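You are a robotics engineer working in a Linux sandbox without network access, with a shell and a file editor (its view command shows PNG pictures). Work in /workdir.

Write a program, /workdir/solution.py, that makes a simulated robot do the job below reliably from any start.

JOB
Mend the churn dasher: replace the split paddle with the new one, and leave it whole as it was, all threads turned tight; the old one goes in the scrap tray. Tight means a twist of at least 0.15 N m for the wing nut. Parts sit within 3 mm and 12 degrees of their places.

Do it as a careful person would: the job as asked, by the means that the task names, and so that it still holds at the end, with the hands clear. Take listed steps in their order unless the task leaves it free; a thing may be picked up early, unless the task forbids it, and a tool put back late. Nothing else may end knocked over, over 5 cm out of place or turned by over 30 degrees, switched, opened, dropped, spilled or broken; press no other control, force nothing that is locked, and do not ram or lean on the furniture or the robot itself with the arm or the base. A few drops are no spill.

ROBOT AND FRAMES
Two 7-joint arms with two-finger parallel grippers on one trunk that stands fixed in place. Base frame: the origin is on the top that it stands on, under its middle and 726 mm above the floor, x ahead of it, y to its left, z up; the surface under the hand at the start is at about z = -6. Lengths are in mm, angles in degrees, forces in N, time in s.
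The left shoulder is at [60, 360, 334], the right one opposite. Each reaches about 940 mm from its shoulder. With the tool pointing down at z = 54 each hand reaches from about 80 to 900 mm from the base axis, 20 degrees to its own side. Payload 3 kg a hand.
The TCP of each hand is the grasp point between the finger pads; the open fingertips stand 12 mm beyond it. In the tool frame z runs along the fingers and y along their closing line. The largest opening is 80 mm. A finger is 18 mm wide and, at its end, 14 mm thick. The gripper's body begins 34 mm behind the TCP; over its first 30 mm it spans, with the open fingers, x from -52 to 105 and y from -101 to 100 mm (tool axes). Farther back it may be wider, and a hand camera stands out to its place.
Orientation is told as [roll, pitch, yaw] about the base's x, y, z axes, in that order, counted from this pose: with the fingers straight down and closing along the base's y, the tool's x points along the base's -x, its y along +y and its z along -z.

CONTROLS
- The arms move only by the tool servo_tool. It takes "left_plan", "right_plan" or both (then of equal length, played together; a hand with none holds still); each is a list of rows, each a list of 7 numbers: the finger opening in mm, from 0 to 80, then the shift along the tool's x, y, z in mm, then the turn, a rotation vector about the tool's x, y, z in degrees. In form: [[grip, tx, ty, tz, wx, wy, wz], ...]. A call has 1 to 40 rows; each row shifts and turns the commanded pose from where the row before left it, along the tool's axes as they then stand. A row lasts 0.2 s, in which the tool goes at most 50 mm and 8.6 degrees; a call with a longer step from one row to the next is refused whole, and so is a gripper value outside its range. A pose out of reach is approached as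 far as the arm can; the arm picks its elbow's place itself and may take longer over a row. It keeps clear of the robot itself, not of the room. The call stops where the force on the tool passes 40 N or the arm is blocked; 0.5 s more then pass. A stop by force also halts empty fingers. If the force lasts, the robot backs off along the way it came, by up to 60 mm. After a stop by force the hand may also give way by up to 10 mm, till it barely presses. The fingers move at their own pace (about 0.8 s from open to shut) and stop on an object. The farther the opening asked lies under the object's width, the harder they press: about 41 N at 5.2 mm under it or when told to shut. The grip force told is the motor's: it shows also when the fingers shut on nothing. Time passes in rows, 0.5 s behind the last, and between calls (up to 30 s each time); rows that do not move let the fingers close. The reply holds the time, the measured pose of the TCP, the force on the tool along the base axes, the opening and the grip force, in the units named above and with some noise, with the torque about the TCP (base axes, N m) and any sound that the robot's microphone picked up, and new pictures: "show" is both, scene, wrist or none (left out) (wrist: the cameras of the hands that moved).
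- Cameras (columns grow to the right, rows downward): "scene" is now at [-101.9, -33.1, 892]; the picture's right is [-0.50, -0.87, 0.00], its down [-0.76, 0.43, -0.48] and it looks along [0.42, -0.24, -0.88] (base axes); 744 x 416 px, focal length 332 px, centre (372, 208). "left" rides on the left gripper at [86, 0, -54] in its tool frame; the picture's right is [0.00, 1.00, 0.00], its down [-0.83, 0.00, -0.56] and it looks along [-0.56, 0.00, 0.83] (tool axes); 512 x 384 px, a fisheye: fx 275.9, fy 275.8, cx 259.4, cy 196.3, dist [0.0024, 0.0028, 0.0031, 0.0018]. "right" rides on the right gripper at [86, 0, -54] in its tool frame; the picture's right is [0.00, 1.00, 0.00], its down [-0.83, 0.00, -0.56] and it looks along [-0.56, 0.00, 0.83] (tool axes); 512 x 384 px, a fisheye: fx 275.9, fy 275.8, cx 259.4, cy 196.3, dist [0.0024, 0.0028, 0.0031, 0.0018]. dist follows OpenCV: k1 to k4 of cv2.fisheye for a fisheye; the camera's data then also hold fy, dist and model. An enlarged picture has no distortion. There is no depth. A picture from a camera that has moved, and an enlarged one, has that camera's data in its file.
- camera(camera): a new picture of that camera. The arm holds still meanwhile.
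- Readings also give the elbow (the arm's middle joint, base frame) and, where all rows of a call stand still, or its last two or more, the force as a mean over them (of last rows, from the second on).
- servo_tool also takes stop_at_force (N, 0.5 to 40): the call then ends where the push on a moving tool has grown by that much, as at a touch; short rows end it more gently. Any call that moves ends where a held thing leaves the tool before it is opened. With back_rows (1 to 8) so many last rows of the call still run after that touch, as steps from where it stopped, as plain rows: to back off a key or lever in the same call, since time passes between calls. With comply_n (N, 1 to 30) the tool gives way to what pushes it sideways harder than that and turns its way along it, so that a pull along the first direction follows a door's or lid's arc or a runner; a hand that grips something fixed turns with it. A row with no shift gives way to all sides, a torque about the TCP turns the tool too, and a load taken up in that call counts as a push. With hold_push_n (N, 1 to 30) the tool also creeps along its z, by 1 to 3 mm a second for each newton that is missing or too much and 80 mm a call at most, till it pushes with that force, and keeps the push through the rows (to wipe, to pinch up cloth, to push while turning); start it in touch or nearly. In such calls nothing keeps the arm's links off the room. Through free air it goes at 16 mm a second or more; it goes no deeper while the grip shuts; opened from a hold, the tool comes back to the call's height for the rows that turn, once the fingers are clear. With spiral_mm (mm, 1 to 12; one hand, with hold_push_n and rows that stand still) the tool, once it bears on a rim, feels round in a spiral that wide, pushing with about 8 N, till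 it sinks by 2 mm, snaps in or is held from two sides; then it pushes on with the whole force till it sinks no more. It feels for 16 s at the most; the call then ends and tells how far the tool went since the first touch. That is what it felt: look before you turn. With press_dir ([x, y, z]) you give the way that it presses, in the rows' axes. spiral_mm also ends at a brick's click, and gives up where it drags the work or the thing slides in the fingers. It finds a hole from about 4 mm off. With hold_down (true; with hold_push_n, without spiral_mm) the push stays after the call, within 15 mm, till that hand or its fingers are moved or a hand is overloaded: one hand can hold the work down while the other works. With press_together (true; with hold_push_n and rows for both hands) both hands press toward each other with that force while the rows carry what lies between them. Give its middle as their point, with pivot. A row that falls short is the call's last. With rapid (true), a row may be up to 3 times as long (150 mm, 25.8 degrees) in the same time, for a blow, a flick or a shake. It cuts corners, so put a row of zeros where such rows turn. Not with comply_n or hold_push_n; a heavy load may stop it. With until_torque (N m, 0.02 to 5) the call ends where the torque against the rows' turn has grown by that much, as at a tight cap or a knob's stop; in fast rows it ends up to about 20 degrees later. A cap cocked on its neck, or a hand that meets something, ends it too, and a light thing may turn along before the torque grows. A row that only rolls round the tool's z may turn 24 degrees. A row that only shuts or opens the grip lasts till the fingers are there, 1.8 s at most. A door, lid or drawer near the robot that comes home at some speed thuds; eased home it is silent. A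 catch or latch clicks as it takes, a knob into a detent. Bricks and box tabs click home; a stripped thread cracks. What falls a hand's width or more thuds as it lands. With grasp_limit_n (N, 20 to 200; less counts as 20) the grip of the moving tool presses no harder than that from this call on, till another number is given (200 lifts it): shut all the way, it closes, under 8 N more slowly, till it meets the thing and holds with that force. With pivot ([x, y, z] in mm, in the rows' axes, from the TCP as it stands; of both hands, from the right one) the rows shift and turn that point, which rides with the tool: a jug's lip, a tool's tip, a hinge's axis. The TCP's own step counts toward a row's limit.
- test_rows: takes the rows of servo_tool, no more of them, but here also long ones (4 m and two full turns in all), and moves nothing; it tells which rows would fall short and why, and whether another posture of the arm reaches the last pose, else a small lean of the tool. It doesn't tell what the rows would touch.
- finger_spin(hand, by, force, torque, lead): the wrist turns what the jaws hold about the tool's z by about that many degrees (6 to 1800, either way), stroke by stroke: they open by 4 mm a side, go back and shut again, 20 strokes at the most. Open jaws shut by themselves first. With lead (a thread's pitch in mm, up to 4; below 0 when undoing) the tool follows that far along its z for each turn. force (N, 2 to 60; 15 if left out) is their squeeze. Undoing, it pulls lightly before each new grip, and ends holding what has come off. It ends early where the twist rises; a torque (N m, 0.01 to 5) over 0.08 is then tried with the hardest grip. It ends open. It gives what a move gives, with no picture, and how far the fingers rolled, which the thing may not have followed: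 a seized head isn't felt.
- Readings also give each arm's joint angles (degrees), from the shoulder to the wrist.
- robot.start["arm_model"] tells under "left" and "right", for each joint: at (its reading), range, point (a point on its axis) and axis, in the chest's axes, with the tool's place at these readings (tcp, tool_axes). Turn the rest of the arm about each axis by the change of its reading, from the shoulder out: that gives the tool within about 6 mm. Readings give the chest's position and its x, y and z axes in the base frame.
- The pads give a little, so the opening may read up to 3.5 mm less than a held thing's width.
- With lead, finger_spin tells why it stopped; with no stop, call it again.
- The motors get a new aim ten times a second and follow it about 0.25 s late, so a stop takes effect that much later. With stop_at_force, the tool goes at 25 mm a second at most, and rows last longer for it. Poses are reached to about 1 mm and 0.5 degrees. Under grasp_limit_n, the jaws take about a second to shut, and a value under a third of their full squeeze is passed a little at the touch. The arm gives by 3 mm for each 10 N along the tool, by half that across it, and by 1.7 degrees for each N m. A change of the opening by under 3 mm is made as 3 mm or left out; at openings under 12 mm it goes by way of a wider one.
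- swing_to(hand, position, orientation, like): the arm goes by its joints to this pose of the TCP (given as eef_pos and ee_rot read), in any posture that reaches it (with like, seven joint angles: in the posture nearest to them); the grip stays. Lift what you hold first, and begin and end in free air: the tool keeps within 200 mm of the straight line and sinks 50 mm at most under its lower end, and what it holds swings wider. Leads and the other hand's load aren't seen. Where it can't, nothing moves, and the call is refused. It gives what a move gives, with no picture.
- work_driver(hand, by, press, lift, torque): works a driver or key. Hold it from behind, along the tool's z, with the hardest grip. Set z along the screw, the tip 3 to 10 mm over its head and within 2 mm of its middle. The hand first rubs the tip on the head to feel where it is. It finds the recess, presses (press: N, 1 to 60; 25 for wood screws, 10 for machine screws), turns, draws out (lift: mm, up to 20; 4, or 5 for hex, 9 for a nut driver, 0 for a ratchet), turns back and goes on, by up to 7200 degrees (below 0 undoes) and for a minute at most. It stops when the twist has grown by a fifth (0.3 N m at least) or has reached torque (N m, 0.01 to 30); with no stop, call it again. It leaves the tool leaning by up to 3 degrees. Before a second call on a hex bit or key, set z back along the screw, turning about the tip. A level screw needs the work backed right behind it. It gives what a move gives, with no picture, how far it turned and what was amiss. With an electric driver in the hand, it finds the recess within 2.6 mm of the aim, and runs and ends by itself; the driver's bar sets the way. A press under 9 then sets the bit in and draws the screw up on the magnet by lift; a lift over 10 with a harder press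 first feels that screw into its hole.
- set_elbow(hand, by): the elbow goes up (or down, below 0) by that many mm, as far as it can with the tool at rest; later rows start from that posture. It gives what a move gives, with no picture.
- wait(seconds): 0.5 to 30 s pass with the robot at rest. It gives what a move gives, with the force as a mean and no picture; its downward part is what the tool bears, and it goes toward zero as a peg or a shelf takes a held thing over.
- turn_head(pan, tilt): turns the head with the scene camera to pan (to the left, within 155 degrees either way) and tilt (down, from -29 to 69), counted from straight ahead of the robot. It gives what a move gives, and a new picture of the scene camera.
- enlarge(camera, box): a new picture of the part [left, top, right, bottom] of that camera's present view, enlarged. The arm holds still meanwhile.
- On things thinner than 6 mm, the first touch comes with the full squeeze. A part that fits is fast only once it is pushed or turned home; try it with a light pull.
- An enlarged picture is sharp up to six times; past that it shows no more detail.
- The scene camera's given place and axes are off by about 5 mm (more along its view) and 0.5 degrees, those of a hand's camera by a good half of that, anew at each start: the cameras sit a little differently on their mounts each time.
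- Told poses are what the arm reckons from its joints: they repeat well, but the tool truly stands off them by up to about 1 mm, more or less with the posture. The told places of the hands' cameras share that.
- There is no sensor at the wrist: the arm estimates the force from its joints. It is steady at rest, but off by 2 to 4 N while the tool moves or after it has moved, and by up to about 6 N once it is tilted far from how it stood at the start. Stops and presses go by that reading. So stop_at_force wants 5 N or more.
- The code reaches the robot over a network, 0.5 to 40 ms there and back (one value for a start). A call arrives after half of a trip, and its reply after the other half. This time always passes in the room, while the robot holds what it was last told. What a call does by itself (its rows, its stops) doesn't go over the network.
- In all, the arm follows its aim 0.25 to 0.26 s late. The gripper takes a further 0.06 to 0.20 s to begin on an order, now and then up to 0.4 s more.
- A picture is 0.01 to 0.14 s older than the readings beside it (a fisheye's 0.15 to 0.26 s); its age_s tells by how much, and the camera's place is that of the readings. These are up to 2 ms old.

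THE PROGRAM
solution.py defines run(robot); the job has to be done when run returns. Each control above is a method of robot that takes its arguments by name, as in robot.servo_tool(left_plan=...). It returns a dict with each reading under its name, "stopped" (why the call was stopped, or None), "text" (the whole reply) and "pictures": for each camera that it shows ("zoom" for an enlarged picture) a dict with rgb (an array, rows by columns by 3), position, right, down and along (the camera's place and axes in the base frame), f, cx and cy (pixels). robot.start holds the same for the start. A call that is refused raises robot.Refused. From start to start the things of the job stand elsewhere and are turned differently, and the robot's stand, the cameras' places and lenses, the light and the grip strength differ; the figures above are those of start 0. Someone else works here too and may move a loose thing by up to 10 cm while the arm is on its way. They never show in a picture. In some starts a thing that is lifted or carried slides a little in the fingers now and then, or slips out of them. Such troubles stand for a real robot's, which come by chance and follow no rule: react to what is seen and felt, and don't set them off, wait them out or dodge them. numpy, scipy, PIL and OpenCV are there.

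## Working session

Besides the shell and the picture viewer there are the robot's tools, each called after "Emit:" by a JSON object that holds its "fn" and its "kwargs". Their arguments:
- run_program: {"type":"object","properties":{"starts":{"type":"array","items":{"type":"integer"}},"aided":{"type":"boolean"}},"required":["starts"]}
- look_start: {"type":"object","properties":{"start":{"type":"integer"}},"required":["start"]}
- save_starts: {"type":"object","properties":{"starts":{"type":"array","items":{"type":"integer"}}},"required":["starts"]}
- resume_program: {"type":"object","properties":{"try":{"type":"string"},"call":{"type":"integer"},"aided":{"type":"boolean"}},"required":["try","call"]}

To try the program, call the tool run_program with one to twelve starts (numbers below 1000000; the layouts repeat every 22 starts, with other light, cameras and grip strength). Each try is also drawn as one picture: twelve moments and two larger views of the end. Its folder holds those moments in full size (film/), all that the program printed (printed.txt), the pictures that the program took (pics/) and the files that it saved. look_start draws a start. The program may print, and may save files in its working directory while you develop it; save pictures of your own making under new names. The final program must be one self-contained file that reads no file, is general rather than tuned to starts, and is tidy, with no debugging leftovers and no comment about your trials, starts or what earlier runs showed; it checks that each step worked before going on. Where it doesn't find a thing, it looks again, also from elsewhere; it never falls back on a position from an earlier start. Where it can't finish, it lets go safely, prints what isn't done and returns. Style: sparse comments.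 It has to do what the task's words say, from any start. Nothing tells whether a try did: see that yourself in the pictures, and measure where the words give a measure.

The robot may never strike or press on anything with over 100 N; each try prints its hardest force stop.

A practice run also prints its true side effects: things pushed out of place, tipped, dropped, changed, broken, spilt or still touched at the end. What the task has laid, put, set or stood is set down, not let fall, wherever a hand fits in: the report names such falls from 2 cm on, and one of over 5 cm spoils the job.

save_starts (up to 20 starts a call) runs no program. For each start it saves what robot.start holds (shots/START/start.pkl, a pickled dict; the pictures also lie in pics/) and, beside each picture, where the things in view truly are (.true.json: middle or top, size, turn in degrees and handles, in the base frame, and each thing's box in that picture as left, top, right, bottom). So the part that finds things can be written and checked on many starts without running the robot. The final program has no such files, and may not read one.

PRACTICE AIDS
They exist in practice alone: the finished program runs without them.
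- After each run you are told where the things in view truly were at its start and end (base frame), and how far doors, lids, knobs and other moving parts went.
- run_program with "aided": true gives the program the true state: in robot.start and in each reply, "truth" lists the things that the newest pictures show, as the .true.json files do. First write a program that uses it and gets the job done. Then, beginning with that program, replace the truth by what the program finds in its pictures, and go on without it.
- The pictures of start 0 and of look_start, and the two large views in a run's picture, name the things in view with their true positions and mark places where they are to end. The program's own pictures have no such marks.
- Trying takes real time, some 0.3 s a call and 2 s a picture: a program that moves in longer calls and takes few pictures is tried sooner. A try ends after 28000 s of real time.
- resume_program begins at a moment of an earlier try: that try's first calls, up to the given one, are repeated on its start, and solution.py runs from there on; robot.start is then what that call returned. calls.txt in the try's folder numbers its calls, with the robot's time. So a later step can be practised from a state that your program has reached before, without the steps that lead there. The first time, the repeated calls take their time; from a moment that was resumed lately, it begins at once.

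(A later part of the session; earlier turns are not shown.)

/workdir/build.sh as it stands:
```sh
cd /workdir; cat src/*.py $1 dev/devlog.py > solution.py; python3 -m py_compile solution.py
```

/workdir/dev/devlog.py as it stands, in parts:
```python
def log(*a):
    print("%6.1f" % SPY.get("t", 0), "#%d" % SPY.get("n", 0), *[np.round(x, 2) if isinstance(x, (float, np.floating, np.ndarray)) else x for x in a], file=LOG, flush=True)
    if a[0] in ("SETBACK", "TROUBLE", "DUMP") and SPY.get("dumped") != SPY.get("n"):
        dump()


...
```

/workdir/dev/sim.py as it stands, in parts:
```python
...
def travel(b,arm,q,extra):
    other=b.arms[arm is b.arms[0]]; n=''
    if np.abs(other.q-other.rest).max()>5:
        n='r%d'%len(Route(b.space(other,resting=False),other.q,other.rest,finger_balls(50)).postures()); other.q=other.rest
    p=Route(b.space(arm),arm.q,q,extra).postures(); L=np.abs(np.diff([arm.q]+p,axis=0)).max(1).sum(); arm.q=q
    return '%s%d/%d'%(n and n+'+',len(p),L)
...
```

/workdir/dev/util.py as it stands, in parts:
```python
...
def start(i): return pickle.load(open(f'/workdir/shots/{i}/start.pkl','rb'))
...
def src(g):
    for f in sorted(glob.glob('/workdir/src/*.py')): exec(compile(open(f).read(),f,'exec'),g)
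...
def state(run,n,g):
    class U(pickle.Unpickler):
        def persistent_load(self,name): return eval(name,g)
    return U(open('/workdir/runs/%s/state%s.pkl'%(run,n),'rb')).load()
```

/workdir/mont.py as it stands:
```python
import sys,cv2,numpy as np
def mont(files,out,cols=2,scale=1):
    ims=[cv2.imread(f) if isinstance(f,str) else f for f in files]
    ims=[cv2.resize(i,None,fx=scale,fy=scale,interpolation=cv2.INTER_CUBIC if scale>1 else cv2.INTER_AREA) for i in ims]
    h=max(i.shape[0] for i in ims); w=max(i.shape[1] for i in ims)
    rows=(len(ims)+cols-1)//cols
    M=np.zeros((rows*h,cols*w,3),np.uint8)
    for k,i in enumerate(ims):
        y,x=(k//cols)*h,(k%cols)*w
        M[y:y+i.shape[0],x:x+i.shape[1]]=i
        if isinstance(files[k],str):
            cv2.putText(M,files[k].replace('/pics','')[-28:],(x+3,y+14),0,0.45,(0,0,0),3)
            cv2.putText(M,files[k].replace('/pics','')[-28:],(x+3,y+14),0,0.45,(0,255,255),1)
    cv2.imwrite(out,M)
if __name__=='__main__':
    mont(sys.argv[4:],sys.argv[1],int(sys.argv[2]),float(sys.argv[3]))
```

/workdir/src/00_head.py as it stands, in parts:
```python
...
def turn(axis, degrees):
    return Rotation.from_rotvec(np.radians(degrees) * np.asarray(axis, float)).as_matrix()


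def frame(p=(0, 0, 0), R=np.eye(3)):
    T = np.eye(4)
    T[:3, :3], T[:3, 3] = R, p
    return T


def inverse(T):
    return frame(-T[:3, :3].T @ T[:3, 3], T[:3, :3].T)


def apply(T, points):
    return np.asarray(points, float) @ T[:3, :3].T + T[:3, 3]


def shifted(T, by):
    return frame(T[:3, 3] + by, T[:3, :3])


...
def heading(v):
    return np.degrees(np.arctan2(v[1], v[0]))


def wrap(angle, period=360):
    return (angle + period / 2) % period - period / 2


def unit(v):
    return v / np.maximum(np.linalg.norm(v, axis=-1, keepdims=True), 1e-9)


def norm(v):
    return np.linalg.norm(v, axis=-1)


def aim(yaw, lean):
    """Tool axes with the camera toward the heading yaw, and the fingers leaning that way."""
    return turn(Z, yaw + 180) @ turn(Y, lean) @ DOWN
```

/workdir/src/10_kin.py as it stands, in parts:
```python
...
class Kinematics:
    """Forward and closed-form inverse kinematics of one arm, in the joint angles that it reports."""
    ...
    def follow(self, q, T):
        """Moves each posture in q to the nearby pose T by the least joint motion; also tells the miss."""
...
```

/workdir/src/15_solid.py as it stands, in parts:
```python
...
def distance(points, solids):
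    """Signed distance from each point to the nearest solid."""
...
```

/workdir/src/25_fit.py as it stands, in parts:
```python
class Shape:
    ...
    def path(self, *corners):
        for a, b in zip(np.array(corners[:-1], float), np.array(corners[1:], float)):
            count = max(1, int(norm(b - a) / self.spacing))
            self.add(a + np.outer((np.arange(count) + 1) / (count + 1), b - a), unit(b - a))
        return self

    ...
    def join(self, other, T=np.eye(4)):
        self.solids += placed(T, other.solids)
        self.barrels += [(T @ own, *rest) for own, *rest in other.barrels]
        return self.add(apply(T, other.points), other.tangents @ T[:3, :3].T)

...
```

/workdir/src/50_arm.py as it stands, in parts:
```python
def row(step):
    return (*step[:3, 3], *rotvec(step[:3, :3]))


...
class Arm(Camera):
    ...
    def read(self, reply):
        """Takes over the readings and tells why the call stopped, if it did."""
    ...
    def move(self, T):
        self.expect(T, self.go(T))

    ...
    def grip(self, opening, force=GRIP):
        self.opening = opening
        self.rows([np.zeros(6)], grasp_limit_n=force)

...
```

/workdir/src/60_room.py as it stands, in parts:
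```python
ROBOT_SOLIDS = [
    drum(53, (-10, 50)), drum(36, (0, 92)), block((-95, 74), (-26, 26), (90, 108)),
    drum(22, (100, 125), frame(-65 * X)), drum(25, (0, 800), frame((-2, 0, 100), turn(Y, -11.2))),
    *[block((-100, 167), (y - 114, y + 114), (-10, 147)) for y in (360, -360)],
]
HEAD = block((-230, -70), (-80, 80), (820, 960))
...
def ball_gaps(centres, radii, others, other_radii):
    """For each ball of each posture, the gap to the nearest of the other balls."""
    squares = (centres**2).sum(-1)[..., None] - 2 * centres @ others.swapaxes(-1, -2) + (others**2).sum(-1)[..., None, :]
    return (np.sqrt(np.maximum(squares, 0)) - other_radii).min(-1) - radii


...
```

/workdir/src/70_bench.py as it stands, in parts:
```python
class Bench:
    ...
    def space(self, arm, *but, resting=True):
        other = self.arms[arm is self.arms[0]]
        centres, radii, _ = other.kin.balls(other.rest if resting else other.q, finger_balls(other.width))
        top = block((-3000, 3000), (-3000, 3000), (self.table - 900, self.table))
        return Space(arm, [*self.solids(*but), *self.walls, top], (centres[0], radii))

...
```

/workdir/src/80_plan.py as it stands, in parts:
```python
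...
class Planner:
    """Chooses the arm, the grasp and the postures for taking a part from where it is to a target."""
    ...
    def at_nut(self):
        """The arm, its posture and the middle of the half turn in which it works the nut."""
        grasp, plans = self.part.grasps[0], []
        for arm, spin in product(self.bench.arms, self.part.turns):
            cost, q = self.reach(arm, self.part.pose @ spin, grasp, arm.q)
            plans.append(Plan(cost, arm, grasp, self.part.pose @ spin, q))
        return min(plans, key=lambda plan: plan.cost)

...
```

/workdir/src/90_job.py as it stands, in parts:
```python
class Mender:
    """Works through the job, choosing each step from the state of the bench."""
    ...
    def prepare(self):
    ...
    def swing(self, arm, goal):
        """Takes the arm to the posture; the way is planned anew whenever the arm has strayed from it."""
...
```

```bash
cd /workdir; for r in runs/041_start140 runs/041_start162; do echo $r; grep "SETBACK\|swing left\|plan \| nut " $r/log.txt | grep -v truth| head -24 | cut -c1-150; done; grep "swing left" runs/052_start140/log.txt | cut -c1-100; ls dev/e*.py; cat dev/e23.py | head -70
```

```text
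runs/041_start140
  35.6 #14 swing left [-16.26 -35.     0.    60.     0.   110.     0.  ] 0.76 2.04 [-15.5 -35.1   0.   60.1  -0.6 109.8   0.3]
  50.5 #24 swing left [  4. -15.   0.  50.   0. 110.   0.] 0.6 2.57 [  3.4 -14.6   0.4  49.4   0.4 110.4   0. ]
  56.1 #29 nut 0.74 [  0.13  -0.1  173.68] -89.29
  61.8 #33 SETBACK the right arm fell short
  65.6 #37 nut 0.71 [  0.01   0.   173.57] 92.66
  70.0 #41 SETBACK the right arm fell short
  74.6 #45 nut 0.76 [  0.1   -0.05 173.67] 90.79
  80.2 #49 SETBACK the right arm fell short
  82.0 #50 swing left [  3.65 -35.     0.    60.     0.   110.     0.  ] 0.55 2.55 [  3.1 -35.3  -0.1  60.5   0.5 109.7  -0.2]
  86.8 #54 nut 0.71 [  0.12  -0.02 173.68] -88.56
  91.6 #57 at nut 0.18 [-0.24 -0.08 -0.23]
  99.1 #62 at nut 0.68 [ 0.16  0.32 -0.03]
 107.0 #67 at nut 1.18 [-0.54 -0.08 -0.03]
 115.5 #72 at nut 1.68 [-0.54 -0.28  0.07]
 123.2 #77 at nut 2.18 [0.36 0.62 0.07]
 131.1 #82 at nut 2.68 [-0.44 -0.48  0.27]
 139.0 #87 at nut 3.18 [-0.54 -0.28  0.57]
 146.2 #91 at nut 3.68 [0.16 0.22 0.17]
 154.6 #97 at nut 4.18 [-0.24  0.02 -0.03]
 163.3 #103 at nut 4.68 [ 0.46 -0.08 -0.13]
 171.8 #109 at nut 5.18 [ 0.46 -0.58 -0.13]
 180.5 #115 at nut 5.68 [-0.24  0.42  0.77]
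 189.0 #121 at nut 6.18 [-0.34 -0.08  0.27]
 196.3 #126 plan wing nut 4.45 right [ 0.  0. 14.] -1.0 [234.39 143.47  -3.05]
runs/041_start162
  34.9 #13 swing left [-18.17 -35.     0.    60.     0.   110.     0.  ] 0.13 0.77 [-18.3 -35.1   0.   60.1   0.  110.   -0.1]
  48.7 #23 swing left [  4. -15.   0.  50.   0. 110.   0.] 0.3 1.02 [  3.7 -15.    0.3  50.    0.  110.1   0. ]
  53.5 #28 nut 0.7 [  0.33  -0.26 173.85] -89.04
  59.2 #32 SETBACK the right arm fell short
  62.9 #36 nut 0.7 [  0.03  -0.11 173.55] -89.63
  67.5 #40 SETBACK the right arm fell short
  72.8 #44 nut 0.74 [  0.32  -0.08 173.78] -87.79
  78.5 #48 SETBACK the right arm fell short
  81.0 #49 swing left [  3.4 -35.    0.   60.    0.  110.    0. ] 0.3 1.32 [  3.4 -34.8   0.1  59.7   0.1 110.2   0. ]
  83.3 #52 nut 0.78 [  0.02  -0.19 173.67] -89.22
  86.7 #55 at nut 0.17 [ 0.06 -0.68 -0.11]
  93.0 #59 at nut 0.42 [0.06 0.52 0.54]
 100.8 #64 at nut 0.92 [-0.54 -0.28  0.64]
 107.8 #68 at nut 1.42 [ 0.16 -0.28 -0.26]
 114.9 #72 at nut 1.92 [-0.14  0.32 -0.56]
 123.2 #77 at nut 2.42 [0.76 0.02 0.14]
 130.4 #81 at nut 2.92 [ 0.76 -0.18  0.54]
 137.8 #85 at nut 3.42 [-0.14  0.22 -0.36]
 144.9 #89 at nut 3.92 [ 0.56  0.32 -0.56]
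 154.2 #95 at nut 4.42 [ 0.26  0.42 -0.76]
 165.1 #103 at nut 4.92 [-0.34 -0.18 -0.06]
 173.9 #109 at nut 5.42 [-0.54  0.02 -0.06]
 183.0 #115 at nut 5.92 [ 0.76 -0.28 -0.56]
 190.6 #120 plan wing nut 4.28 right [ 0.  0. 14.] -1.0 [242.8  140.8   -2.06]
  34.2 #13 swing left [-16.28 -35.     0.    60.     0.   110.     0.  ] 0.58 1.51 [-15.7 -35.    0.
  48.0 #23 swing left [ -1.3 -35.    0.   60.    0.  110.    0. ] 0.3 0.57 [ -1.3 -34.9   0.   59.8 
 113.2 #71 swing left [  4. -15.   0.  50.   0. 110.   0.] 3.6 4.71 [  0.4 -15.2   1.7  50.2   1.5 1
 158.7 #103 swing left [ -1.44 -35.     0.    60.     0.   110.     0.  ] 0.4 1.16 [ -1.2 -35.    0.
 219.6 #153 swing left [  4. -15.   0.  50.   0. 110.   0.] 3.3 4.32 [  0.7 -15.2   1.5  50.2   1.6 
 252.7 #180 swing left [ -1.41 -35.     0.    60.     0.   110.     0.  ] 0.5 2.73 [ -1.  -34.9  -0.
 311.0 #230 swing left [  4. -15.   0.  50.   0. 110.   0.] 3.1 4.14 [  0.9 -15.3   1.4  50.3   1.6 
dev/e1.py
dev/e10.py
dev/e11.py
dev/e12.py
dev/e13.py
dev/e14.py
dev/e15.py
dev/e16.py
dev/e17.py
dev/e2.py
dev/e20.py
dev/e21.py
dev/e22.py
dev/e23.py
dev/e24.py
dev/e25.py
dev/e26.py
dev/e27.py
dev/e28.py
dev/e3.py
dev/e4.py
dev/e5.py
dev/e6.py
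dev/e7.py
dev/e8.py
dev/e9.py
dev/ed.py


def run(robot):
    arm = Arm(robot, "left") if "left" in robot.start["pictures"] else None
    print(robot.start["text"])
    kin = Kinematics(robot.start, "left")
    r = robot.wait(seconds=0.5)
    q0 = np.array(r["left_joint angles"])
    q = np.array([23.87, 63.36, 77.8, 128.8, -65.64, 51.65, 32.55])
    poses = kin.frames(np.linspace(q0, q, int(np.abs(q - q0).sum() / 3) + 2))[-1]
    plan = [[0.0, *map(float, row(inverse(a) @ b))] for a, b in zip(poses, poses[1:])]
    print(robot.test_rows(left_plan=plan)["text"])
    print(robot.servo_tool(left_plan=plan)["text"])
```

```bash
cd /workdir; cat > dev/e29.py <<'EOF'


def run(robot):
    import re
    m = Mender(robot); m.prepare(); b = m.bench
    L, R = b.arms
    p = Planner(b, b.nut).at_nut()
    m.travel(p.arm, p.pick)
    R.move(shifted(R.T, (60, 15, 20)))
    R.grip(50)
    first = True
    for q2, q4 in ((-35, 60), (-70, 80)):
        for q1 in (-45, -30, -15, -5, 5, 15, 25, 40):
            L.swing(np.array([q1, q2, 0, q4, 0, 110, 0.]), b.space(L, resting=False))
            res, mod = [], []
            for yaw in range(-150, 181, 30):
                T = frame(apply(b.stand.pose @ b.nut.seat, 14 * Z), aim(yaw, 0))
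                rollby = wrap(heading(T[:3, 0]) - heading(R.T[:3, 0]))
                A = frame(R.T[:3, 3], turn(Z, rollby) @ R.T[:3, :3])
                B = shifted(T, (48, 14, 0))
                plan = [[50, 0, 0, 0, 0, 0, -float(rollby)], [50, *map(float, row(inverse(A) @ B))]]
                plan += [[50, *map(float, T[:3, :3].T @ (-4.8, -1.4, 0)), 0, 0, 0]] * 20
                t = robot.test_rows(right_plan=plan)["text"]
                if first:
                    log(yaw, t)
                k = re.findall(r"[Rr]ows? (\d+)", t)
                res.append((int(k[0]) - 13) * 5 if k else 99)
                balls = np.array([*R.kin.covers[-1]])
                mod.append(int(ball_gaps(apply(T, balls[:, :3]), balls[:, 3], *b.space(R, resting=False).other_balls).min()))
            first = False
            log(L.q[:2], res, mod)
EOF
sh build.sh dev/e29.py
```

```text
(no output)
```

Emit:
{"fn": "run_program", "kwargs": {"starts": [140], "aided": true}}

```text
start 140: the program crashed; ended at 62 s after 34 calls; force stops 0; side effects: none; picture: runs/053_start140/film.png
truly, at the start (base frame, mm): paddle middle [363.0, 231.0, 15.0], turned -111.0 degrees; spacer middle [242.0, 414.0, 120.0], turned -88.0 degrees; paddle middle [242.0, 414.0, 145.0], turned 2.0 degrees; brass collar middle [242.0, 414.0, 167.0], turned -88.0 degrees; wing nut middle [242.0, 414.0, 181.0], turned -88.0 degrees; split paddle middle [242.0, 414.0, 95.0], turned -88.0 degrees; dash scrap top [216.0, -168.0, 1.0], turned -76.0 degrees; leaflet middle [560.0, 235.0, 130.0], turned -75.0 degrees
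truly, at the end (base frame, mm): paddle middle [363.0, 231.0, 15.0], turned -111.0 degrees; spacer middle [242.0, 414.0, 120.0], turned -88.0 degrees; paddle middle [242.0, 414.0, 145.0], turned 2.0 degrees; brass collar middle [242.0, 414.0, 167.0], turned -88.0 degrees; wing nut middle [242.0, 414.0, 181.0], turned -88.0 degrees; split paddle middle [242.0, 414.0, 95.0], turned -88.0 degrees; dash scrap top [216.0, -168.0, 1.0], turned -76.0 degrees; leaflet middle [560.0, 235.0, 130.0], turned -75.0 degrees
Traceback (most recent call last):
  File "solution.py", line 1854, in run
    _run(Spy(robot))
    ~~~~^^^^^^^^^^^^
  File "solution.py", line 1771, in run
    R.move(shifted(R.T, (60, 15, 20)))
    ~~~~~~^^^^^^^^^^^^^^^^^^^^^^^^^^^^
  File "solution.py", line 762, in move
    self.expect(T, self.go(T))
                   ~~~~~~~^^^
  File "solution.py", line 754, in go
    return self.rows([(*(turn(twist, -i / count) @ shift / count), *(twist / count)) for i in range(count)],
           ~~~~~~~~~^^^^^^^^^^^^^^^^^^^^^^^^^^^^^^^^^^^^^^^^^^^^^^^^^^^^^^^^^^^^^^^^^^^^^^^^^^^^^^^^^^^^^^^^
  File "solution.py", line 745, in rows
    stopped = self.read(self.robot.servo_tool(**{self.name + "_plan": plan[first:first + 40]}, **options))
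  File "solution.py", line 739, in read
    raise Setback(f"the {self.name} arm fell short")
<run_path>.Setback: the right arm fell short
```

```bash
cd /workdir; grep -v "truth\|swing" runs/053_start140/log.txt | cut -c1-420 | tail -45
```

```text
  16.4 #7 survey 0.71 0.87 0.88 0.96 0.54 0.95
  19.5 #9 dasher [248.08 415.14   0.  ] 0.7
  24.4 #11 spot new paddle scene [-40.57 793.91  46.  ] [-1.  0.  0.] 0.29
  24.4 #12 spot new paddle scene [436.65 285.82   0.  ] [0. 0. 1.] 0.28
  24.4 #13 spot new paddle scene [-316.03 -439.66    9.9 ] [0. 1. 0.] 0.15
  24.4 #14 spot new paddle scene [-214.2  -319.63    9.9 ] [0. 1. 0.] 0.26
  24.4 #15 spot new paddle scene [-307.47 -321.73    9.9 ] [0. 1. 0.] 0.27
  35.9 #17 spot new paddle scene [-17.16 789.4   46.  ] [-1.  0.  0.] 0.27
  35.9 #18 spot new paddle scene [424.61 313.78   0.  ] [0. 0. 1.] 0.28
  35.9 #19 spot new paddle scene [364.16 234.14   0.  ] [0. 0. 1.] 0.76
  47.9 #23 calibrate right 0.86 [ 0.66 -2.45 -0.15]
  52.5 #27 locate 0.73 [242.66 413.81  -2.82] -88.33
  53.9 #29 locate 0.73 [242.73 413.83  -2.88] -88.35
  62.1 #34 cpu 27.77
```

```bash
cd /workdir; cat > dev/e29.py <<'EOF'


def run(robot):
    import re
    m = Mender(robot); m.prepare(); b = m.bench
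    L, R = b.arms
    p = Planner(b, b.nut).at_nut()
    m.travel(p.arm, p.pick)
    R.move(shifted(R.T, (50, -25, 0)))
    R.grip(50)
    first = True
    for q2, q4 in ((-35, 60), (-70, 80)):
        for q1 in (-30, -15, -5, 0, 5, 10, 15, 25, 40):
            L.swing(np.array([q1, q2, 0, q4, 0, 110, 0.]), b.space(L, resting=False))
            res, mod = [], []
            for yaw in range(-150, 181, 30):
                T = frame(apply(b.stand.pose @ b.nut.seat, 14 * Z), aim(yaw, 0))
                rollby = wrap(heading(T[:3, 0]) - heading(R.T[:3, 0]))
                A = frame(R.T[:3, 3], turn(Z, rollby) @ R.T[:3, :3])
                B = shifted(T, (40, -20, 0))
                plan = [[50, 0, 0, 0, 0, 0, -float(rollby)], [50, *map(float, row(inverse(A) @ B))]]
                plan += [[50, *map(float, T[:3, :3].T @ (-4, 2, 0)), 0, 0, 0]] * 10
                plan += [[50, *map(float, T[:3, :3].T @ (-3.8, -1.1, 0)), 0, 0, 0]] * 15
                t = robot.test_rows(right_plan=plan)["text"]
                if first:
                    log(yaw, t)
                k = re.findall(r"[Rr]ows? (\d+)", t)
                res.append((int(k[0]) - 13) * 4 if k else 99)
                balls = np.array([*R.kin.covers[-1]])
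                mod.append(int(ball_gaps(apply(T, balls[:, :3]), balls[:, 3], *b.space(R, resting=False).other_balls).min()))
            first = False
            log(L.q[:2], np.array(res), np.array(mod))
EOF
sh build.sh dev/e29.py
```

```text
(no output)
```

Emit:
{"fn": "run_program", "kwargs": {"starts": [140], "aided": true}}

```text
start 140: the program crashed; ended at 55 s after 42 calls; force stops 0; side effects: none; picture: runs/054_start140/film.png
truly, at the start (base frame, mm): paddle middle [363.0, 231.0, 15.0], turned -111.0 degrees; spacer middle [242.0, 414.0, 120.0], turned -88.0 degrees; paddle middle [242.0, 414.0, 145.0], turned 2.0 degrees; brass collar middle [242.0, 414.0, 167.0], turned -88.0 degrees; wing nut middle [242.0, 414.0, 181.0], turned -88.0 degrees; split paddle middle [242.0, 414.0, 95.0], turned -88.0 degrees; dash scrap top [216.0, -168.0, 1.0], turned -76.0 degrees; leaflet middle [560.0, 235.0, 130.0], turned -75.0 degrees
truly, at the end (base frame, mm): paddle middle [363.0, 231.0, 15.0], turned -111.0 degrees; spacer middle [242.0, 414.0, 120.0], turned -88.0 degrees; paddle middle [242.0, 414.0, 145.0], turned 2.0 degrees; brass collar middle [242.0, 414.0, 167.0], turned -88.0 degrees; wing nut middle [242.0, 414.0, 181.0], turned -88.0 degrees; split paddle middle [242.0, 414.0, 95.0], turned -88.0 degrees; dash scrap top [216.0, -168.0, 1.0], turned -76.0 degrees; leaflet middle [560.0, 235.0, 130.0], turned -75.0 degrees
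Traceback (most recent call last):
  File "solution.py", line 1855, in run
    _run(Spy(robot))
    ~~~~^^^^^^^^^^^^
  File "solution.py", line 1794, in run
    log(L.q[:2], np.array(res), np.array(mod))
    ~~~^^^^^^^^^^^^^^^^^^^^^^^^^^^^^^^^^^^^^^^
  File "solution.py", line 1799, in log
    if a[0] in ("SETBACK", "TROUBLE", "DUMP") and SPY.get("dumped") != SPY.get("n"):
       ^^^^^^^^^^^^^^^^^^^^^^^^^^^^^^^^^^^^^^
ValueError: The truth value of an array with more than one element is ambiguous. Use a.any() or a.all()
```

```bash
cd /workdir; grep -v "truth\|swing" runs/054_start140/log.txt | cut -c1-420 | tail -45
```

```text
  16.3 #7 survey 0.7 0.88 0.88 0.96 0.55 0.95
  19.5 #9 dasher [248.13 415.02   0.  ] 0.69
  24.3 #11 spot new paddle scene [-40.63 793.3   46.  ] [-1.  0.  0.] 0.29
  24.3 #12 spot new paddle scene [396.66 278.09   0.  ] [0. 0. 1.] 0.16
  24.3 #13 spot new paddle scene [369.2  231.48   0.  ] [0. 0. 1.] 0.78
  36.3 #17 calibrate right 0.87 [ 0.72 -2.32  0.07]
  41.6 #21 locate 0.73 [242.81 413.56  -3.15] -88.36
  43.0 #23 locate 0.73 [242.75 413.59  -3.13] -88.34
  54.6 #31 -150 right hand would fall short: row 2, 3, 4, 5, 6, 7, 8, 9, 10, 11, 12, 13, 14, 15, 16, 17, 18, 19, 20, 21, 22, 23, 24, 25, 26, 27 (row 2: the arm would meet the other arm; short by 9.0 mm and 0.0 degrees; no clear posture reaches the last pose from here; it does with the tool turned by [26.0, 15.0, 0.0] degrees about the base axes)
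  54.6 #32 -120 right hand would fall short: row 2, 3, 4, 5, 6, 7, 8, 9, 10, 11, 12, 13, 14, 15, 16, 17, 18, 19, 20, 21, 22, 23, 24, 25, 26, 27 (row 2: the arm would meet the other arm; short by 7.0 mm and 0.0 degrees; no clear posture reaches the last pose from here)
  54.6 #33 -90 right hand would fall short: row 2, 3, 4, 5, 6, 7, 8, 9, 10, 11, 12, 13, 14, 15, 16, 17, 18, 19, 20, 21, 22, 23, 24, 25, 26, 27 (row 2: the arm would meet the other arm; short by 6.0 mm and 0.0 degrees; no clear posture reaches the last pose from here)
  54.6 #34 -60 right hand would fall short: row 2, 3, 4, 5, 6, 7, 8, 9, 10, 11, 12, 13, 14, 15, 16, 17, 18, 19, 20, 21, 22, 23, 24, 25, 26, 27 (row 2: the arm would meet the other arm; short by 5.0 mm and 0.0 degrees; no clear posture reaches the last pose from here)
  54.6 #35 -30 right hand would fall short: row 2, 3, 4, 5, 6, 7, 8, 9, 10, 11, 12, 13, 14, 15, 16, 17, 18, 19, 20, 21, 22, 23, 24, 25, 26, 27 (row 2: the arm would meet the other arm; short by 3.0 mm and 0.0 degrees; no clear posture reaches the last pose from here)
  54.6 #36 0 right hand would fall short: row 3, 4, 5, 6, 7, 8, 9, 10, 11, 12, 13, 14, 15, 16, 17, 18, 19, 20, 21, 22, 23, 24, 25, 26, 27 (row 3: the arm would meet the other arm; short by 6.0 mm and 0.0 degrees; no clear posture reaches the last pose from here)
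  54.6 #37 30 right hand would fall short: row 3, 4, 5, 6, 7, 8, 9, 10, 11, 12, 13, 14, 15, 16, 17, 18, 19, 20, 21, 22, 23, 24, 25, 26, 27 (row 3: the arm would meet the other arm; short by 5.0 mm and 0.0 degrees; no clear posture reaches the last pose from here)
  54.6 #38 60 right hand would fall short: row 3, 4, 5, 6, 7, 8, 9, 10, 11, 12, 13, 14, 15, 16, 17, 18, 19, 20, 21, 22, 23, 24, 25, 26, 27 (row 3: the arm would meet the other arm; short by 4.0 mm and 0.0 degrees; no clear posture reaches the last pose from here)
  54.6 #39 90 right hand would fall short: row 3, 4, 5, 6, 7, 8, 9, 10, 11, 12, 13, 14, 15, 16, 17, 18, 19, 20, 21, 22, 23, 24, 25, 26, 27 (row 3: the arm would meet the other arm; short by 4.0 mm and 0.0 degrees; no clear posture reaches the last pose from here)
  54.6 #40 120 right hand would fall short: row 3, 4, 5, 6, 7, 8, 9, 10, 11, 12, 13, 14, 15, 16, 17, 18, 19, 20, 21, 22, 23, 24, 25, 26, 27 (row 3: the arm would meet the other arm; short by 3.0 mm and 0.0 degrees; no clear posture reaches the last pose from here)
  54.6 #41 150 right hand would fall short: row 1, 2, 3, 4, 5, 6, 7, 8, 9, 10, 11, 12, 13, 14, 15, 16, 17, 18, 19, 20, 21, 22, 23, 24, 25, 26, 27 (row 1: joint 7 at its end (1 is at the shoulder); short by 1.0 mm and 28.0 degrees; no clear posture reaches the last pose from here)
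  54.6 #42 180 right hand would fall short: row 2, 3, 4, 5, 6, 7, 8, 9, 10, 11, 12, 13, 14, 15, 16, 17, 18, 19, 20, 21, 22, 23, 24, 25, 26, 27 (row 2: the arm would meet the other arm; short by 9.0 mm and 0.0 degrees; no clear posture reaches the last pose from here)
  54.6 #42 [-28.7 -35.1] [-44 -44 -44 -44 -44 -40 -40 -40 -40 -40 -48 -44] [30 60 33 32 56 75 75 60 33 28 44 31]
  54.6 #42 cpu 17.99
```

```bash
cd /workdir/dev; cat > t49.py <<'EOF'
from util import *
import re
src(globals())
K={h:Kinematics(start(0),h) for h in ('left','right')}
for run in sys.argv[1:]:
  for d in sorted(glob.glob('../runs/'+run)):
    for line in open(d+'/log.txt'):
        if 'SETBACK' in line and 'fell short' in line:
            n=re.search(r'#(\d+)',line).group(1)
            try: m=state(os.path.basename(d),n,globals())
            except Exception as e: continue
            b=m.bench; arm=b.arms['right' in line]; o=b.arms['left' in line]
            c,r,l=K[arm.name].balls(arm.q); oc,orr,ol=K[o.name].balls(o.q)
            G=norm(c[0][:,None]-oc[0])-r[:,None]-orr
            R_=distance(c,[*ROBOT_SOLIDS,HEAD])[0]-r
            i,j=np.unravel_index(G.argmin(),G.shape)
            print(os.path.basename(d),n,arm.name,arm.q.round(),o.q[:2].round(),'other',[[int(G[l==k][:,ol==j_].min()) for j_ in (0,1)] for k in (4,5,6)],(i,j),'robot',[int(R_[l==k].min()) for k in (3,4,5,6)])
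EOF
python3 t49.py '052*' '041*' '034*' | awk 'NR%2==0 || /start6/' | cut -c1-210
```

```text
052_start140 38 right [ 54.  76.  72.  40. -67.  90.  -1.] [ -1. -35.] other [[30, 17], [83, 89], [20, 49]] (np.int64(24), np.int64(5)) robot [164, 213, 213, 92]
052_start140 54 right [  54.   77.   75.   40.  -70.   90. -179.] [ -1. -35.] other [[30, 16], [82, 88], [19, 42]] (np.int64(24), np.int64(5)) robot [163, 214, 214, 93]
052_start140 70 right [ 53.  81.  86.  39. -81.  94.   1.] [ -1. -35.] other [[33, 19], [84, 91], [21, 50]] (np.int64(24), np.int64(5)) robot [156, 214, 214, 93]
052_start140 94 right [-125.  -76. -108.   38.  -67.   90.   -0.] [  0. -15.] other [[29, 9], [82, 89], [18, 50]] (np.int64(24), np.int64(7)) robot [160, 214, 213, 92]
052_start140 111 right [-126.  -77. -104.   40.  -71.   91.    1.] [ -1. -35.] other [[32, 18], [84, 90], [20, 50]] (np.int64(24), np.int64(5)) robot [163, 214, 214, 93]
052_start140 127 right [-126.  -78. -102.   39.  -73.   92. -179.] [ -1. -35.] other [[31, 17], [83, 89], [19, 43]] (np.int64(24), np.int64(5)) robot [161, 213, 213, 92]
052_start140 144 right [-126.  -75. -109.   41.  -66.   89.    1.] [ -1. -35.] other [[30, 16], [81, 88], [19, 49]] (np.int64(24), np.int64(5)) robot [167, 213, 213, 92]
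052_start140 162 right [-126.  -85.  -85.   37.  -90.   97.    1.] [  1. -15.] other [[30, 10], [82, 90], [19, 51]] (np.int64(24), np.int64(7)) robot [140, 214, 213, 92]
052_start140 179 right [-126.  -75. -109.   40.  -66.   89.    1.] [  1. -15.] other [[29, 9], [81, 89], [18, 51]] (np.int64(24), np.int64(7)) robot [165, 212, 213, 92]
052_start140 196 right [-125.  -75. -111.   39.  -64.   89.    0.] [ -1. -35.] other [[28, 15], [82, 88], [19, 50]] (np.int64(24), np.int64(5)) robot [161, 213, 212, 91]
052_start140 212 right [-125.  -76. -107.   39.  -68.   90.   -0.] [ -1. -35.] other [[30, 17], [84, 89], [20, 51]] (np.int64(24), np.int64(5)) robot [160, 213, 213, 92]
052_start140 229 right [-125.  -77. -107.   39.  -69.   90.   -0.] [ -1. -35.] other [[28, 15], [81, 87], [18, 49]] (np.int64(24), np.int64(5)) robot [160, 213, 212, 92]
052_start140 254 right [ 54.  76.  72.  40. -68.  90.   2.] [  1. -15.] other [[29, 10], [82, 89], [19, 52]] (np.int64(24), np.int64(7)) robot [165, 212, 212, 91]
052_start162 39 right [ 54.  76.  73.  40. -68.  90.   1.] [ -2. -35.] other [[31, 17], [83, 89], [20, 50]] (np.int64(24), np.int64(5)) robot [163, 214, 214, 93]
052_start162 55 right [ 54.  80.  82.  39. -77.  93.   1.] [ -2. -35.] other [[32, 18], [83, 89], [20, 50]] (np.int64(24), np.int64(5)) robot [159, 213, 214, 92]
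052_start162 76 right [-126.  -77. -105.   39.  -71.   91.    1.] [ -2. -35.] other [[30, 16], [82, 88], [20, 50]] (np.int64(24), np.int64(5)) robot [161, 213, 213, 92]
052_start162 94 right [-124.  -74. -115.   38.  -60.   89.   -0.] [ -2. -15.] other [[29, 7], [85, 90], [21, 51]] (np.int64(24), np.int64(7)) robot [160, 215, 215, 93]
052_start162 111 right [-125.  -75. -111.   39.  -64.   89.   -2.] [ -2. -35.] other [[31, 18], [85, 90], [20, 49]] (np.int64(24), np.int64(5)) robot [162, 216, 216, 95]
052_start162 126 right [-125.  -76. -107.   39.  -68.   91.    1.] [ -2. -35.] other [[31, 17], [84, 89], [20, 50]] (np.int64(24), np.int64(5)) robot [160, 215, 214, 93]
052_start162 142 right [-126.  -75. -109.   40.  -66.   90.    0.] [ -2. -35.] other [[31, 18], [84, 89], [20, 49]] (np.int64(24), np.int64(5)) robot [164, 215, 215, 94]
052_start162 159 right [-125.  -74. -114.   39.  -61.   88.   -2.] [ -1. -15.] other [[31, 8], [85, 90], [21, 49]] (np.int64(24), np.int64(7)) robot [164, 215, 215, 94]
052_start162 175 right [-126.  -79. -101.   38.  -74.   92.    1.] [ -1. -15.] other [[33, 10], [85, 91], [21, 51]] (np.int64(24), np.int64(7)) robot [158, 215, 215, 94]
052_start162 192 right [-125.  -75. -110.   39.  -65.   89.   -0.] [ -2. -35.] other [[32, 18], [85, 90], [21, 50]] (np.int64(24), np.int64(5)) robot [163, 215, 216, 94]
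052_start162 207 right [-126.  -76. -107.   40.  -68.   90.   -0.] [ -2. -35.] other [[32, 17], [83, 89], [18, 47]] (np.int64(24), np.int64(5)) robot [165, 215, 215, 94]
052_start162 222 right [-125.  -78. -102.   38.  -74.   92.    1.] [ -2. -35.] other [[30, 17], [83, 89], [19, 50]] (np.int64(24), np.int64(5)) robot [156, 214, 214, 93]
052_start162 239 right [-125.  -76. -109.   39.  -67.   90.    0.] [ -1. -15.] other [[31, 8], [84, 90], [20, 50]] (np.int64(24), np.int64(7)) robot [161, 216, 216, 95]
052_start6 396 left [ -2. -65.  76. 114.  65.  86. -26.] [ 25. -15.] other [[268, 180], [191, 100], [120, 38]] (np.int64(39), np.int64(6)) robot [120, 42, 20, 56]
041_start140 33 right [ 53.  80.  82.  40. -77.  93.   2.] [  3. -15.] other [[31, 12], [80, 91], [17, 51]] (np.int64(24), np.int64(7)) robot [162, 213, 213, 92]
041_start140 49 right [ 53.  83.  90.  40. -85.  95.   2.] [  3. -15.] other [[30, 11], [80, 90], [16, 51]] (np.int64(24), np.int64(7)) robot [153, 212, 212, 92]
041_start162 32 right [ 54.  84.  94.  38. -90.  97.   1.] [  4. -15.] other [[31, 13], [82, 92], [17, 51]] (np.int64(24), np.int64(7)) robot [144, 215, 215, 94]
041_start162 48 right [ 54.  82.  86.  39. -82.  94.  -0.] [  4. -15.] other [[30, 12], [81, 91], [16, 50]] (np.int64(24), np.int64(7)) robot [155, 213, 213, 92]
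041_start6 157 left [ 18.  77.  83. 129. -82.  66.  18.] [ 22. -15.] other [[204, 120], [134, 40], [73, 50]] (np.int64(29), np.int64(6)) robot [211, -9, 62, 23]
041_start6 163 left [ 18.  77.  82. 129. -82.  66.  18.] [ 22. -15.] other [[203, 119], [133, 40], [73, 50]] (np.int64(29), np.int64(6)) robot [211, -8, 63, 22]
041_start6 165 left [ 18.  77.  82. 129. -82.  66.  18.] [ 22. -15.] other [[203, 119], [133, 40], [73, 50]] (np.int64(29), np.int64(6)) robot [211, -8, 63, 22]
041_start6 268 left [ 21.  62.  95. 121. -45.  76.  26.] [ 22. -15.] other [[220, 139], [147, 68], [120, 28]] (np.int64(31), np.int64(6)) robot [254, 6, 85, 22]
034_start140 44 right [ 55.  75.  69.  40. -64.  89. -19.] [ 18. -35.] other [[23, 22], [64, 95], [12, 48]] (np.int64(45), np.int64(2)) robot [164, 213, 213, 92]
034_start140 58 right [ 56.  71.  60.  40. -55.  86. -21.] [ 18. -35.] other [[22, 22], [65, 95], [13, 48]] (np.int64(45), np.int64(2)) robot [166, 214, 213, 92]
034_start140 71 right [ 56.  73.  62.  39. -58.  87. -21.] [ 18. -35.] other [[21, 21], [63, 94], [12, 48]] (np.int64(45), np.int64(2)) robot [163, 212, 212, 91]
034_start140 93 right [-126.  -75. -110.   40.  -66.   89.  -20.] [ 18. -35.] other [[24, 23], [64, 96], [13, 47]] (np.int64(45), np.int64(2)) robot [165, 213, 214, 93]
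034_start140 108 right [-126.  -77. -106.   40.  -69.   90. -140.] [ 18. -35.] other [[24, 23], [63, 95], [22, 89]] (np.int64(31), np.int64(0)) robot [163, 213, 212, 92]
034_start140 122 right [-126.  -76. -108.   39.  -68.   90.  -20.] [ 18. -35.] other [[24, 23], [64, 95], [13, 47]] (np.int64(45), np.int64(2)) robot [162, 213, 213, 92]
034_start140 135 right [-126.  -76. -108.   40.  -67.   90.  -20.] [ 18. -35.] other [[23, 22], [63, 95], [12, 47]] (np.int64(45), np.int64(2)) robot [163, 213, 213, 92]
034_start140 149 right [-125.  -75. -110.   39.  -65.   89.  -20.] [ 18. -35.] other [[23, 23], [64, 95], [13, 47]] (np.int64(45), np.int64(2)) robot [162, 214, 214, 93]
034_start140 162 right [-126.  -75. -111.   41.  -64.   89.  -19.] [ 18. -35.] other [[24, 23], [64, 95], [12, 47]] (np.int64(45), np.int64(2)) robot [167, 213, 213, 92]
034_start140 182 right [ 55.  73.  65.  40. -60.  88. -20.] [ 18. -35.] other [[23, 22], [63, 95], [12, 47]] (np.int64(45), np.int64(2)) robot [167, 213, 213, 92]
034_start140 196 right [  54.   75.   70.   40.  -65.   89. -140.] [ 18. -35.] other [[24, 23], [64, 96], [23, 90]] (np.int64(31), np.int64(0)) robot [165, 213, 213, 93]
034_start140 209 right [ 54.  75.  70.  40. -65.  89. -19.] [ 18. -35.] other [[24, 23], [64, 95], [12, 47]] (np.int64(45), np.int64(2)) robot [165, 213, 213, 92]
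034_start140 222 right [ 55.  73.  64.  40. -59.  87. -20.] [ 18. -35.] other [[23, 22], [64, 95], [13, 47]] (np.int64(45), np.int64(2)) robot [167, 213, 213, 92]
```

```bash
cd /workdir; cat > dev/e29.py <<'EOF'


def run(robot):
    import re
    m = Mender(robot); m.prepare(); b = m.bench
    L, R = b.arms
    p = Planner(b, b.nut).at_nut()
    m.travel(p.arm, p.pick)
    R.move(shifted(R.T, (50, -25, 0)))
    R.grip(50)

    def probe(T, step, n=30):
        rollby = wrap(heading(T[:3, 0]) - heading(R.T[:3, 0]))
        A = frame(R.T[:3, 3], turn(Z, rollby) @ R.T[:3, :3])
        plan = [[50, 0, 0, 0, 0, 0, -float(rollby)], [50, *map(float, row(inverse(A) @ T))]]
        plan += [[50, *map(float, T[:3, :3].T @ step), 0, 0, 0]] * n
        t = robot.test_rows(right_plan=plan)["text"]
        k = re.findall(r"\(row (\d+): (.*?); short by ([\d.]+)", t)
        if not k:
            return "free"
        if "other" not in k[0][1] or int(k[0][0]) < 2:
            return k[0][1][:12]
        d = (int(k[0][0]) - 2) * norm(step) - float(k[0][2])
        q = R.kin.follow(R.q + [0, 0, 0, 0, 0, 0, -rollby], A)[0]
        q = R.kin.follow(R.kin.follow(q, T)[0], shifted(T, unit(step) * d))[0]
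        c, r, l = R.kin.balls(q)
        g = ball_gaps(c, r, *b.space(R, resting=False).other_balls)[0]
        return "%d:%s" % (d - 40, "/".join("%d" % g[l == k].min() for k in (4, 5, 6)))

    for q2, q4 in ((-35, 60), (-55, 80)):
        for q1 in (-15, -5, 0, 5, 10, 15, 25):
            L.swing(np.array([q1, q2, 0, q4, 0, 110, 0.]), b.space(L, resting=False))
            step = np.array([-3.84, -1.12, 0])
            log("nut", L.q[:2], *[probe(frame(apply(b.stand.pose @ b.nut.seat, 14 * Z) - 10 * step, aim(yaw, 0)), step) for yaw in (20, -70, -160)])
    R.move(frame((300, 150, 290), R.T[:3, :3]))
    for q1 in (30, 60, 90):
        L.swing(np.array([q1, -35, 0, 60, 0, 110, 0.]), b.space(L, resting=False))
        for z in (185, 290, 400):
            step = np.array([-2, 3.46, 0])
            log("side", L.q[:2], z, *[probe(frame((185, 143, z), aim(yaw, 0)), step) for yaw in (-60, -15, 30, 75, 120, -105, -150)])
EOF
sh build.sh dev/e29.py
```

```text
(no output)
```

Emit:
{"fn": "run_program", "kwargs": {"starts": [140], "aided": true}}

```text
start 140: the program ran to its end; ended at 81 s after 153 calls; force stops 0; side effects: none; picture: runs/055_start140/film.png
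truly, at the start (base frame, mm): paddle middle [363.0, 231.0, 15.0], turned -111.0 degrees; spacer middle [242.0, 414.0, 120.0], turned -88.0 degrees; paddle middle [242.0, 414.0, 145.0], turned 2.0 degrees; brass collar middle [242.0, 414.0, 167.0], turned -88.0 degrees; wing nut middle [242.0, 414.0, 181.0], turned -88.0 degrees; split paddle middle [242.0, 414.0, 95.0], turned -88.0 degrees; dash scrap top [216.0, -168.0, 1.0], turned -76.0 degrees; leaflet middle [560.0, 235.0, 130.0], turned -75.0 degrees
truly, at the end (base frame, mm): paddle middle [363.0, 231.0, 15.0], turned -111.0 degrees; spacer middle [242.0, 414.0, 120.0], turned -88.0 degrees; paddle middle [242.0, 414.0, 145.0], turned 2.0 degrees; brass collar middle [242.0, 414.0, 167.0], turned -88.0 degrees; wing nut middle [242.0, 414.0, 181.0], turned -88.0 degrees; split paddle middle [242.0, 414.0, 95.0], turned -88.0 degrees; dash scrap top [216.0, -168.0, 1.0], turned -76.0 degrees; leaflet middle [560.0, 235.0, 130.0], turned -75.0 degrees; scrap tray middle [216.0, -168.0, 15.0], turned -76.0 degrees
```

```bash
cd /workdir; grep " nut \| side " runs/055_start140/log.txt | cut -c1-220 | tail -45
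```

```text
  56.4 #34 nut [-14.2 -35.1] the arm is s the arm is s the arm is s
  57.5 #38 nut [ -4.8 -34.9] the arm is s the arm is s the arm is s
  58.5 #42 nut [ -0.1 -34.9] the arm is s the arm is s the arm is s
  59.5 #46 nut [  4.9 -34.9] the arm is s the arm is s the arm is s
  60.5 #50 nut [  9.4 -35. ] the arm is s the arm is s the arm is s
  61.5 #54 nut [ 14.2 -35. ] the arm is s the arm is s the arm is s
  62.6 #58 nut [ 23.9 -35. ] the arm is s the arm is s the arm is s
  64.6 #62 nut [-14.7 -55. ] the arm is s the arm is s the arm is s
  65.7 #66 nut [ -5. -55.] the arm is s the arm is s the arm is s
  66.7 #70 nut [  0. -55.] the arm is s the arm is s the arm is s
  67.7 #74 nut [  4.9 -55. ] the arm is s the arm is s the arm is s
  68.7 #78 nut [  9.7 -55. ] the arm is s the arm is s the arm is s
  69.7 #82 nut [ 14.9 -55. ] the arm is s the arm is s the arm is s
  70.8 #86 nut [ 24.1 -55.1] the arm is s the arm is s the arm is s
  75.0 #95 side [ 28.1 -34.9] 185 free 73:74/13/9 40:105/41/3 42:103/39/0 60:86/24/-9 50:95/32/14 42:103/39/6
  75.0 #102 side [ 28.1 -34.9] 290 70:124/74/11 70:124/74/6 21:160/109/11 22:159/108/9 16:164/112/10 24:158/107/7 22:159/108/10
  75.0 #109 side [ 28.1 -34.9] 400 free free free free free free free
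  77.5 #117 side [ 60.2 -34.9] 185 free 55:128/48/15 48:135/55/1 68:116/36/5 48:135/55/0 free 43:140/60/5
  77.5 #124 side [ 60.2 -34.9] 290 free 55:165/101/17 36:180/115/10 60:161/97/9 36:180/115/5 63:159/95/10 37:179/114/9
  77.5 #131 side [ 60.2 -34.9] 400 free free free free free free free
  79.9 #139 side [ 86.7 -34.9] 185 66:119/26/18 25:156/60/21 25:156/60/10 45:138/43/12 36:146/51/-3 free 26:155/59/9
  79.9 #146 side [ 86.7 -34.9] 290 66:161/85/17 22:195/113/16 19:198/115/15 28:190/109/7 20:197/115/9 68:160/84/15 20:197/115/14
  79.9 #153 side [ 86.7 -34.9] 400 free free free free free free free
```

```bash
cd /workdir; python3 - <<'EOF'
s=open('dev/e29.py').read()
s=s.replace("step = np.array([-3.84, -1.12, 0])","step = np.array([-1.9, 0.45, 0])").replace("d - 40","d - 20")
s=s[:s.index("    R.move(frame((300")]
s=s.replace("(20, -70, -160)","(20, -25, -70, -115, -160, 65)").replace("((-35, 60), (-55, 80))","((-35, 60), (-55, 80), (-75, 100))")
open('dev/e29.py','w').write(s)
EOF
sh build.sh dev/e29.py
```

```text
(no output)
```

Emit:
{"fn": "run_program", "kwargs": {"starts": [140], "aided": true}}

```text
start 140: the program ran to its end; ended at 77 s after 175 calls; force stops 0; side effects: none; picture: runs/056_start140/film.png
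truly, at the start (base frame, mm): paddle middle [363.0, 231.0, 15.0], turned -111.0 degrees; spacer middle [242.0, 414.0, 120.0], turned -88.0 degrees; paddle middle [242.0, 414.0, 145.0], turned 2.0 degrees; brass collar middle [242.0, 414.0, 167.0], turned -88.0 degrees; wing nut middle [242.0, 414.0, 181.0], turned -88.0 degrees; split paddle middle [242.0, 414.0, 95.0], turned -88.0 degrees; dash scrap top [216.0, -168.0, 1.0], turned -76.0 degrees; leaflet middle [560.0, 235.0, 130.0], turned -75.0 degrees
truly, at the end (base frame, mm): paddle middle [363.0, 231.0, 15.0], turned -111.0 degrees; spacer middle [242.0, 414.0, 120.0], turned -88.0 degrees; paddle middle [242.0, 414.0, 145.0], turned 2.0 degrees; brass collar middle [242.0, 414.0, 167.0], turned -88.0 degrees; wing nut middle [242.0, 414.0, 181.0], turned -88.0 degrees; split paddle middle [242.0, 414.0, 95.0], turned -88.0 degrees; dash scrap top [216.0, -168.0, 1.0], turned -76.0 degrees; leaflet middle [560.0, 235.0, 130.0], turned -75.0 degrees
```

```bash
cd /workdir; grep " nut \| side " runs/056_start140/log.txt | cut -c1-220 | tail -45
```

```text
  51.5 #35 nut [-14.2 -35.1] -18:8/87/92 free -18:8/87/43 -18:8/87/60 -18:8/87/40 -18:8/87/60
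  52.8 #42 nut [ -4.9 -35. ] -6:5/82/77 free -6:5/82/32 -6:5/82/44 -6:5/82/27 -8:7/84/46
  53.9 #49 nut [ -0.3 -35.1] -2:4/77/71 free -2:4/77/26 -2:4/77/39 -2:4/77/21 -4:5/79/40
  55.0 #56 nut [  4.9 -34.9] 1:3/70/64 free 1:3/70/19 1:3/70/33 1:3/70/14 1:3/70/29
  56.2 #63 nut [  9.3 -34.9] 1:5/65/61 free 5:2/61/12 5:2/61/27 3:3/63/10 2:4/64/23
  57.3 #70 nut [ 14.1 -34.9] 7:2/53/50 free 3:5/57/11 -1:9/61/30 7:2/53/3 0:8/60/20
  58.6 #77 nut [ 24.1 -35.2] 11:0/37/33 free -2:9/50/11 -14:17/61/36 11:0/37/-6 -14:17/61/21
  60.7 #84 nut [-14.4 -54.9] -10:3/81/85 free -10:3/81/36 -10:3/81/53 -10:3/81/33 -10:3/81/53
  62.0 #91 nut [ -4.7 -54.9] -4:4/81/75 free 0:1/77/26 0:1/77/40 -2:2/79/24 -4:4/81/43
  63.1 #98 nut [ -0.2 -54.9] 1:1/73/67 free 1:1/73/22 1:1/73/35 1:1/73/17 0:3/75/37
  64.2 #105 nut [  4.9 -54.9] 5:0/66/60 free 5:0/66/15 5:0/66/30 5:0/66/10 5:0/66/26
  65.4 #112 nut [  9.6 -54.9] 5:2/60/57 free 9:0/57/8 3:3/62/29 7:0/59/6 5:2/60/20
  66.5 #119 nut [ 14.5 -55. ] 11:0/49/45 free 6:3/53/8 -1:9/61/30 11:0/49/0 -1:9/61/20
  67.8 #126 nut [ 24.2 -55. ] 11:0/37/33 free -3:10/51/12 -14:17/61/36 11:0/37/-6 -14:17/61/21
  69.9 #133 nut [-14.6 -75. ] -6:0/77/82 free -6:0/77/33 -6:0/77/50 -6:0/77/30 -6:0/77/50
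  71.1 #140 nut [ -4.9 -74.9] 1:0/75/70 free 1:0/75/24 1:0/75/38 1:0/75/20 1:0/75/38
  72.3 #147 nut [ -0.2 -74.9] 1:1/73/67 free 5:-1/70/18 5:-1/70/32 5:-1/70/13 2:0/73/34
  73.4 #154 nut [  4.7 -74.9] 5:0/67/60 free 7:0/65/13 9:-2/63/27 7:0/65/9 5:0/67/26
  74.6 #161 nut [  9.5 -74.9] 11:-2/55/52 free 7:0/59/10 5:2/61/27 11:-2/55/2 5:2/61/20
  75.7 #168 nut [ 14.6 -74.9] 11:0/48/45 free 6:3/53/8 -1:9/61/30 13:-1/47/-2 -1:9/61/20
  77.0 #175 nut [ 24.2 -75. ] 11:0/37/33 free -3:10/51/12 -14:17/61/36 11:0/37/-6 -14:17/61/21
```

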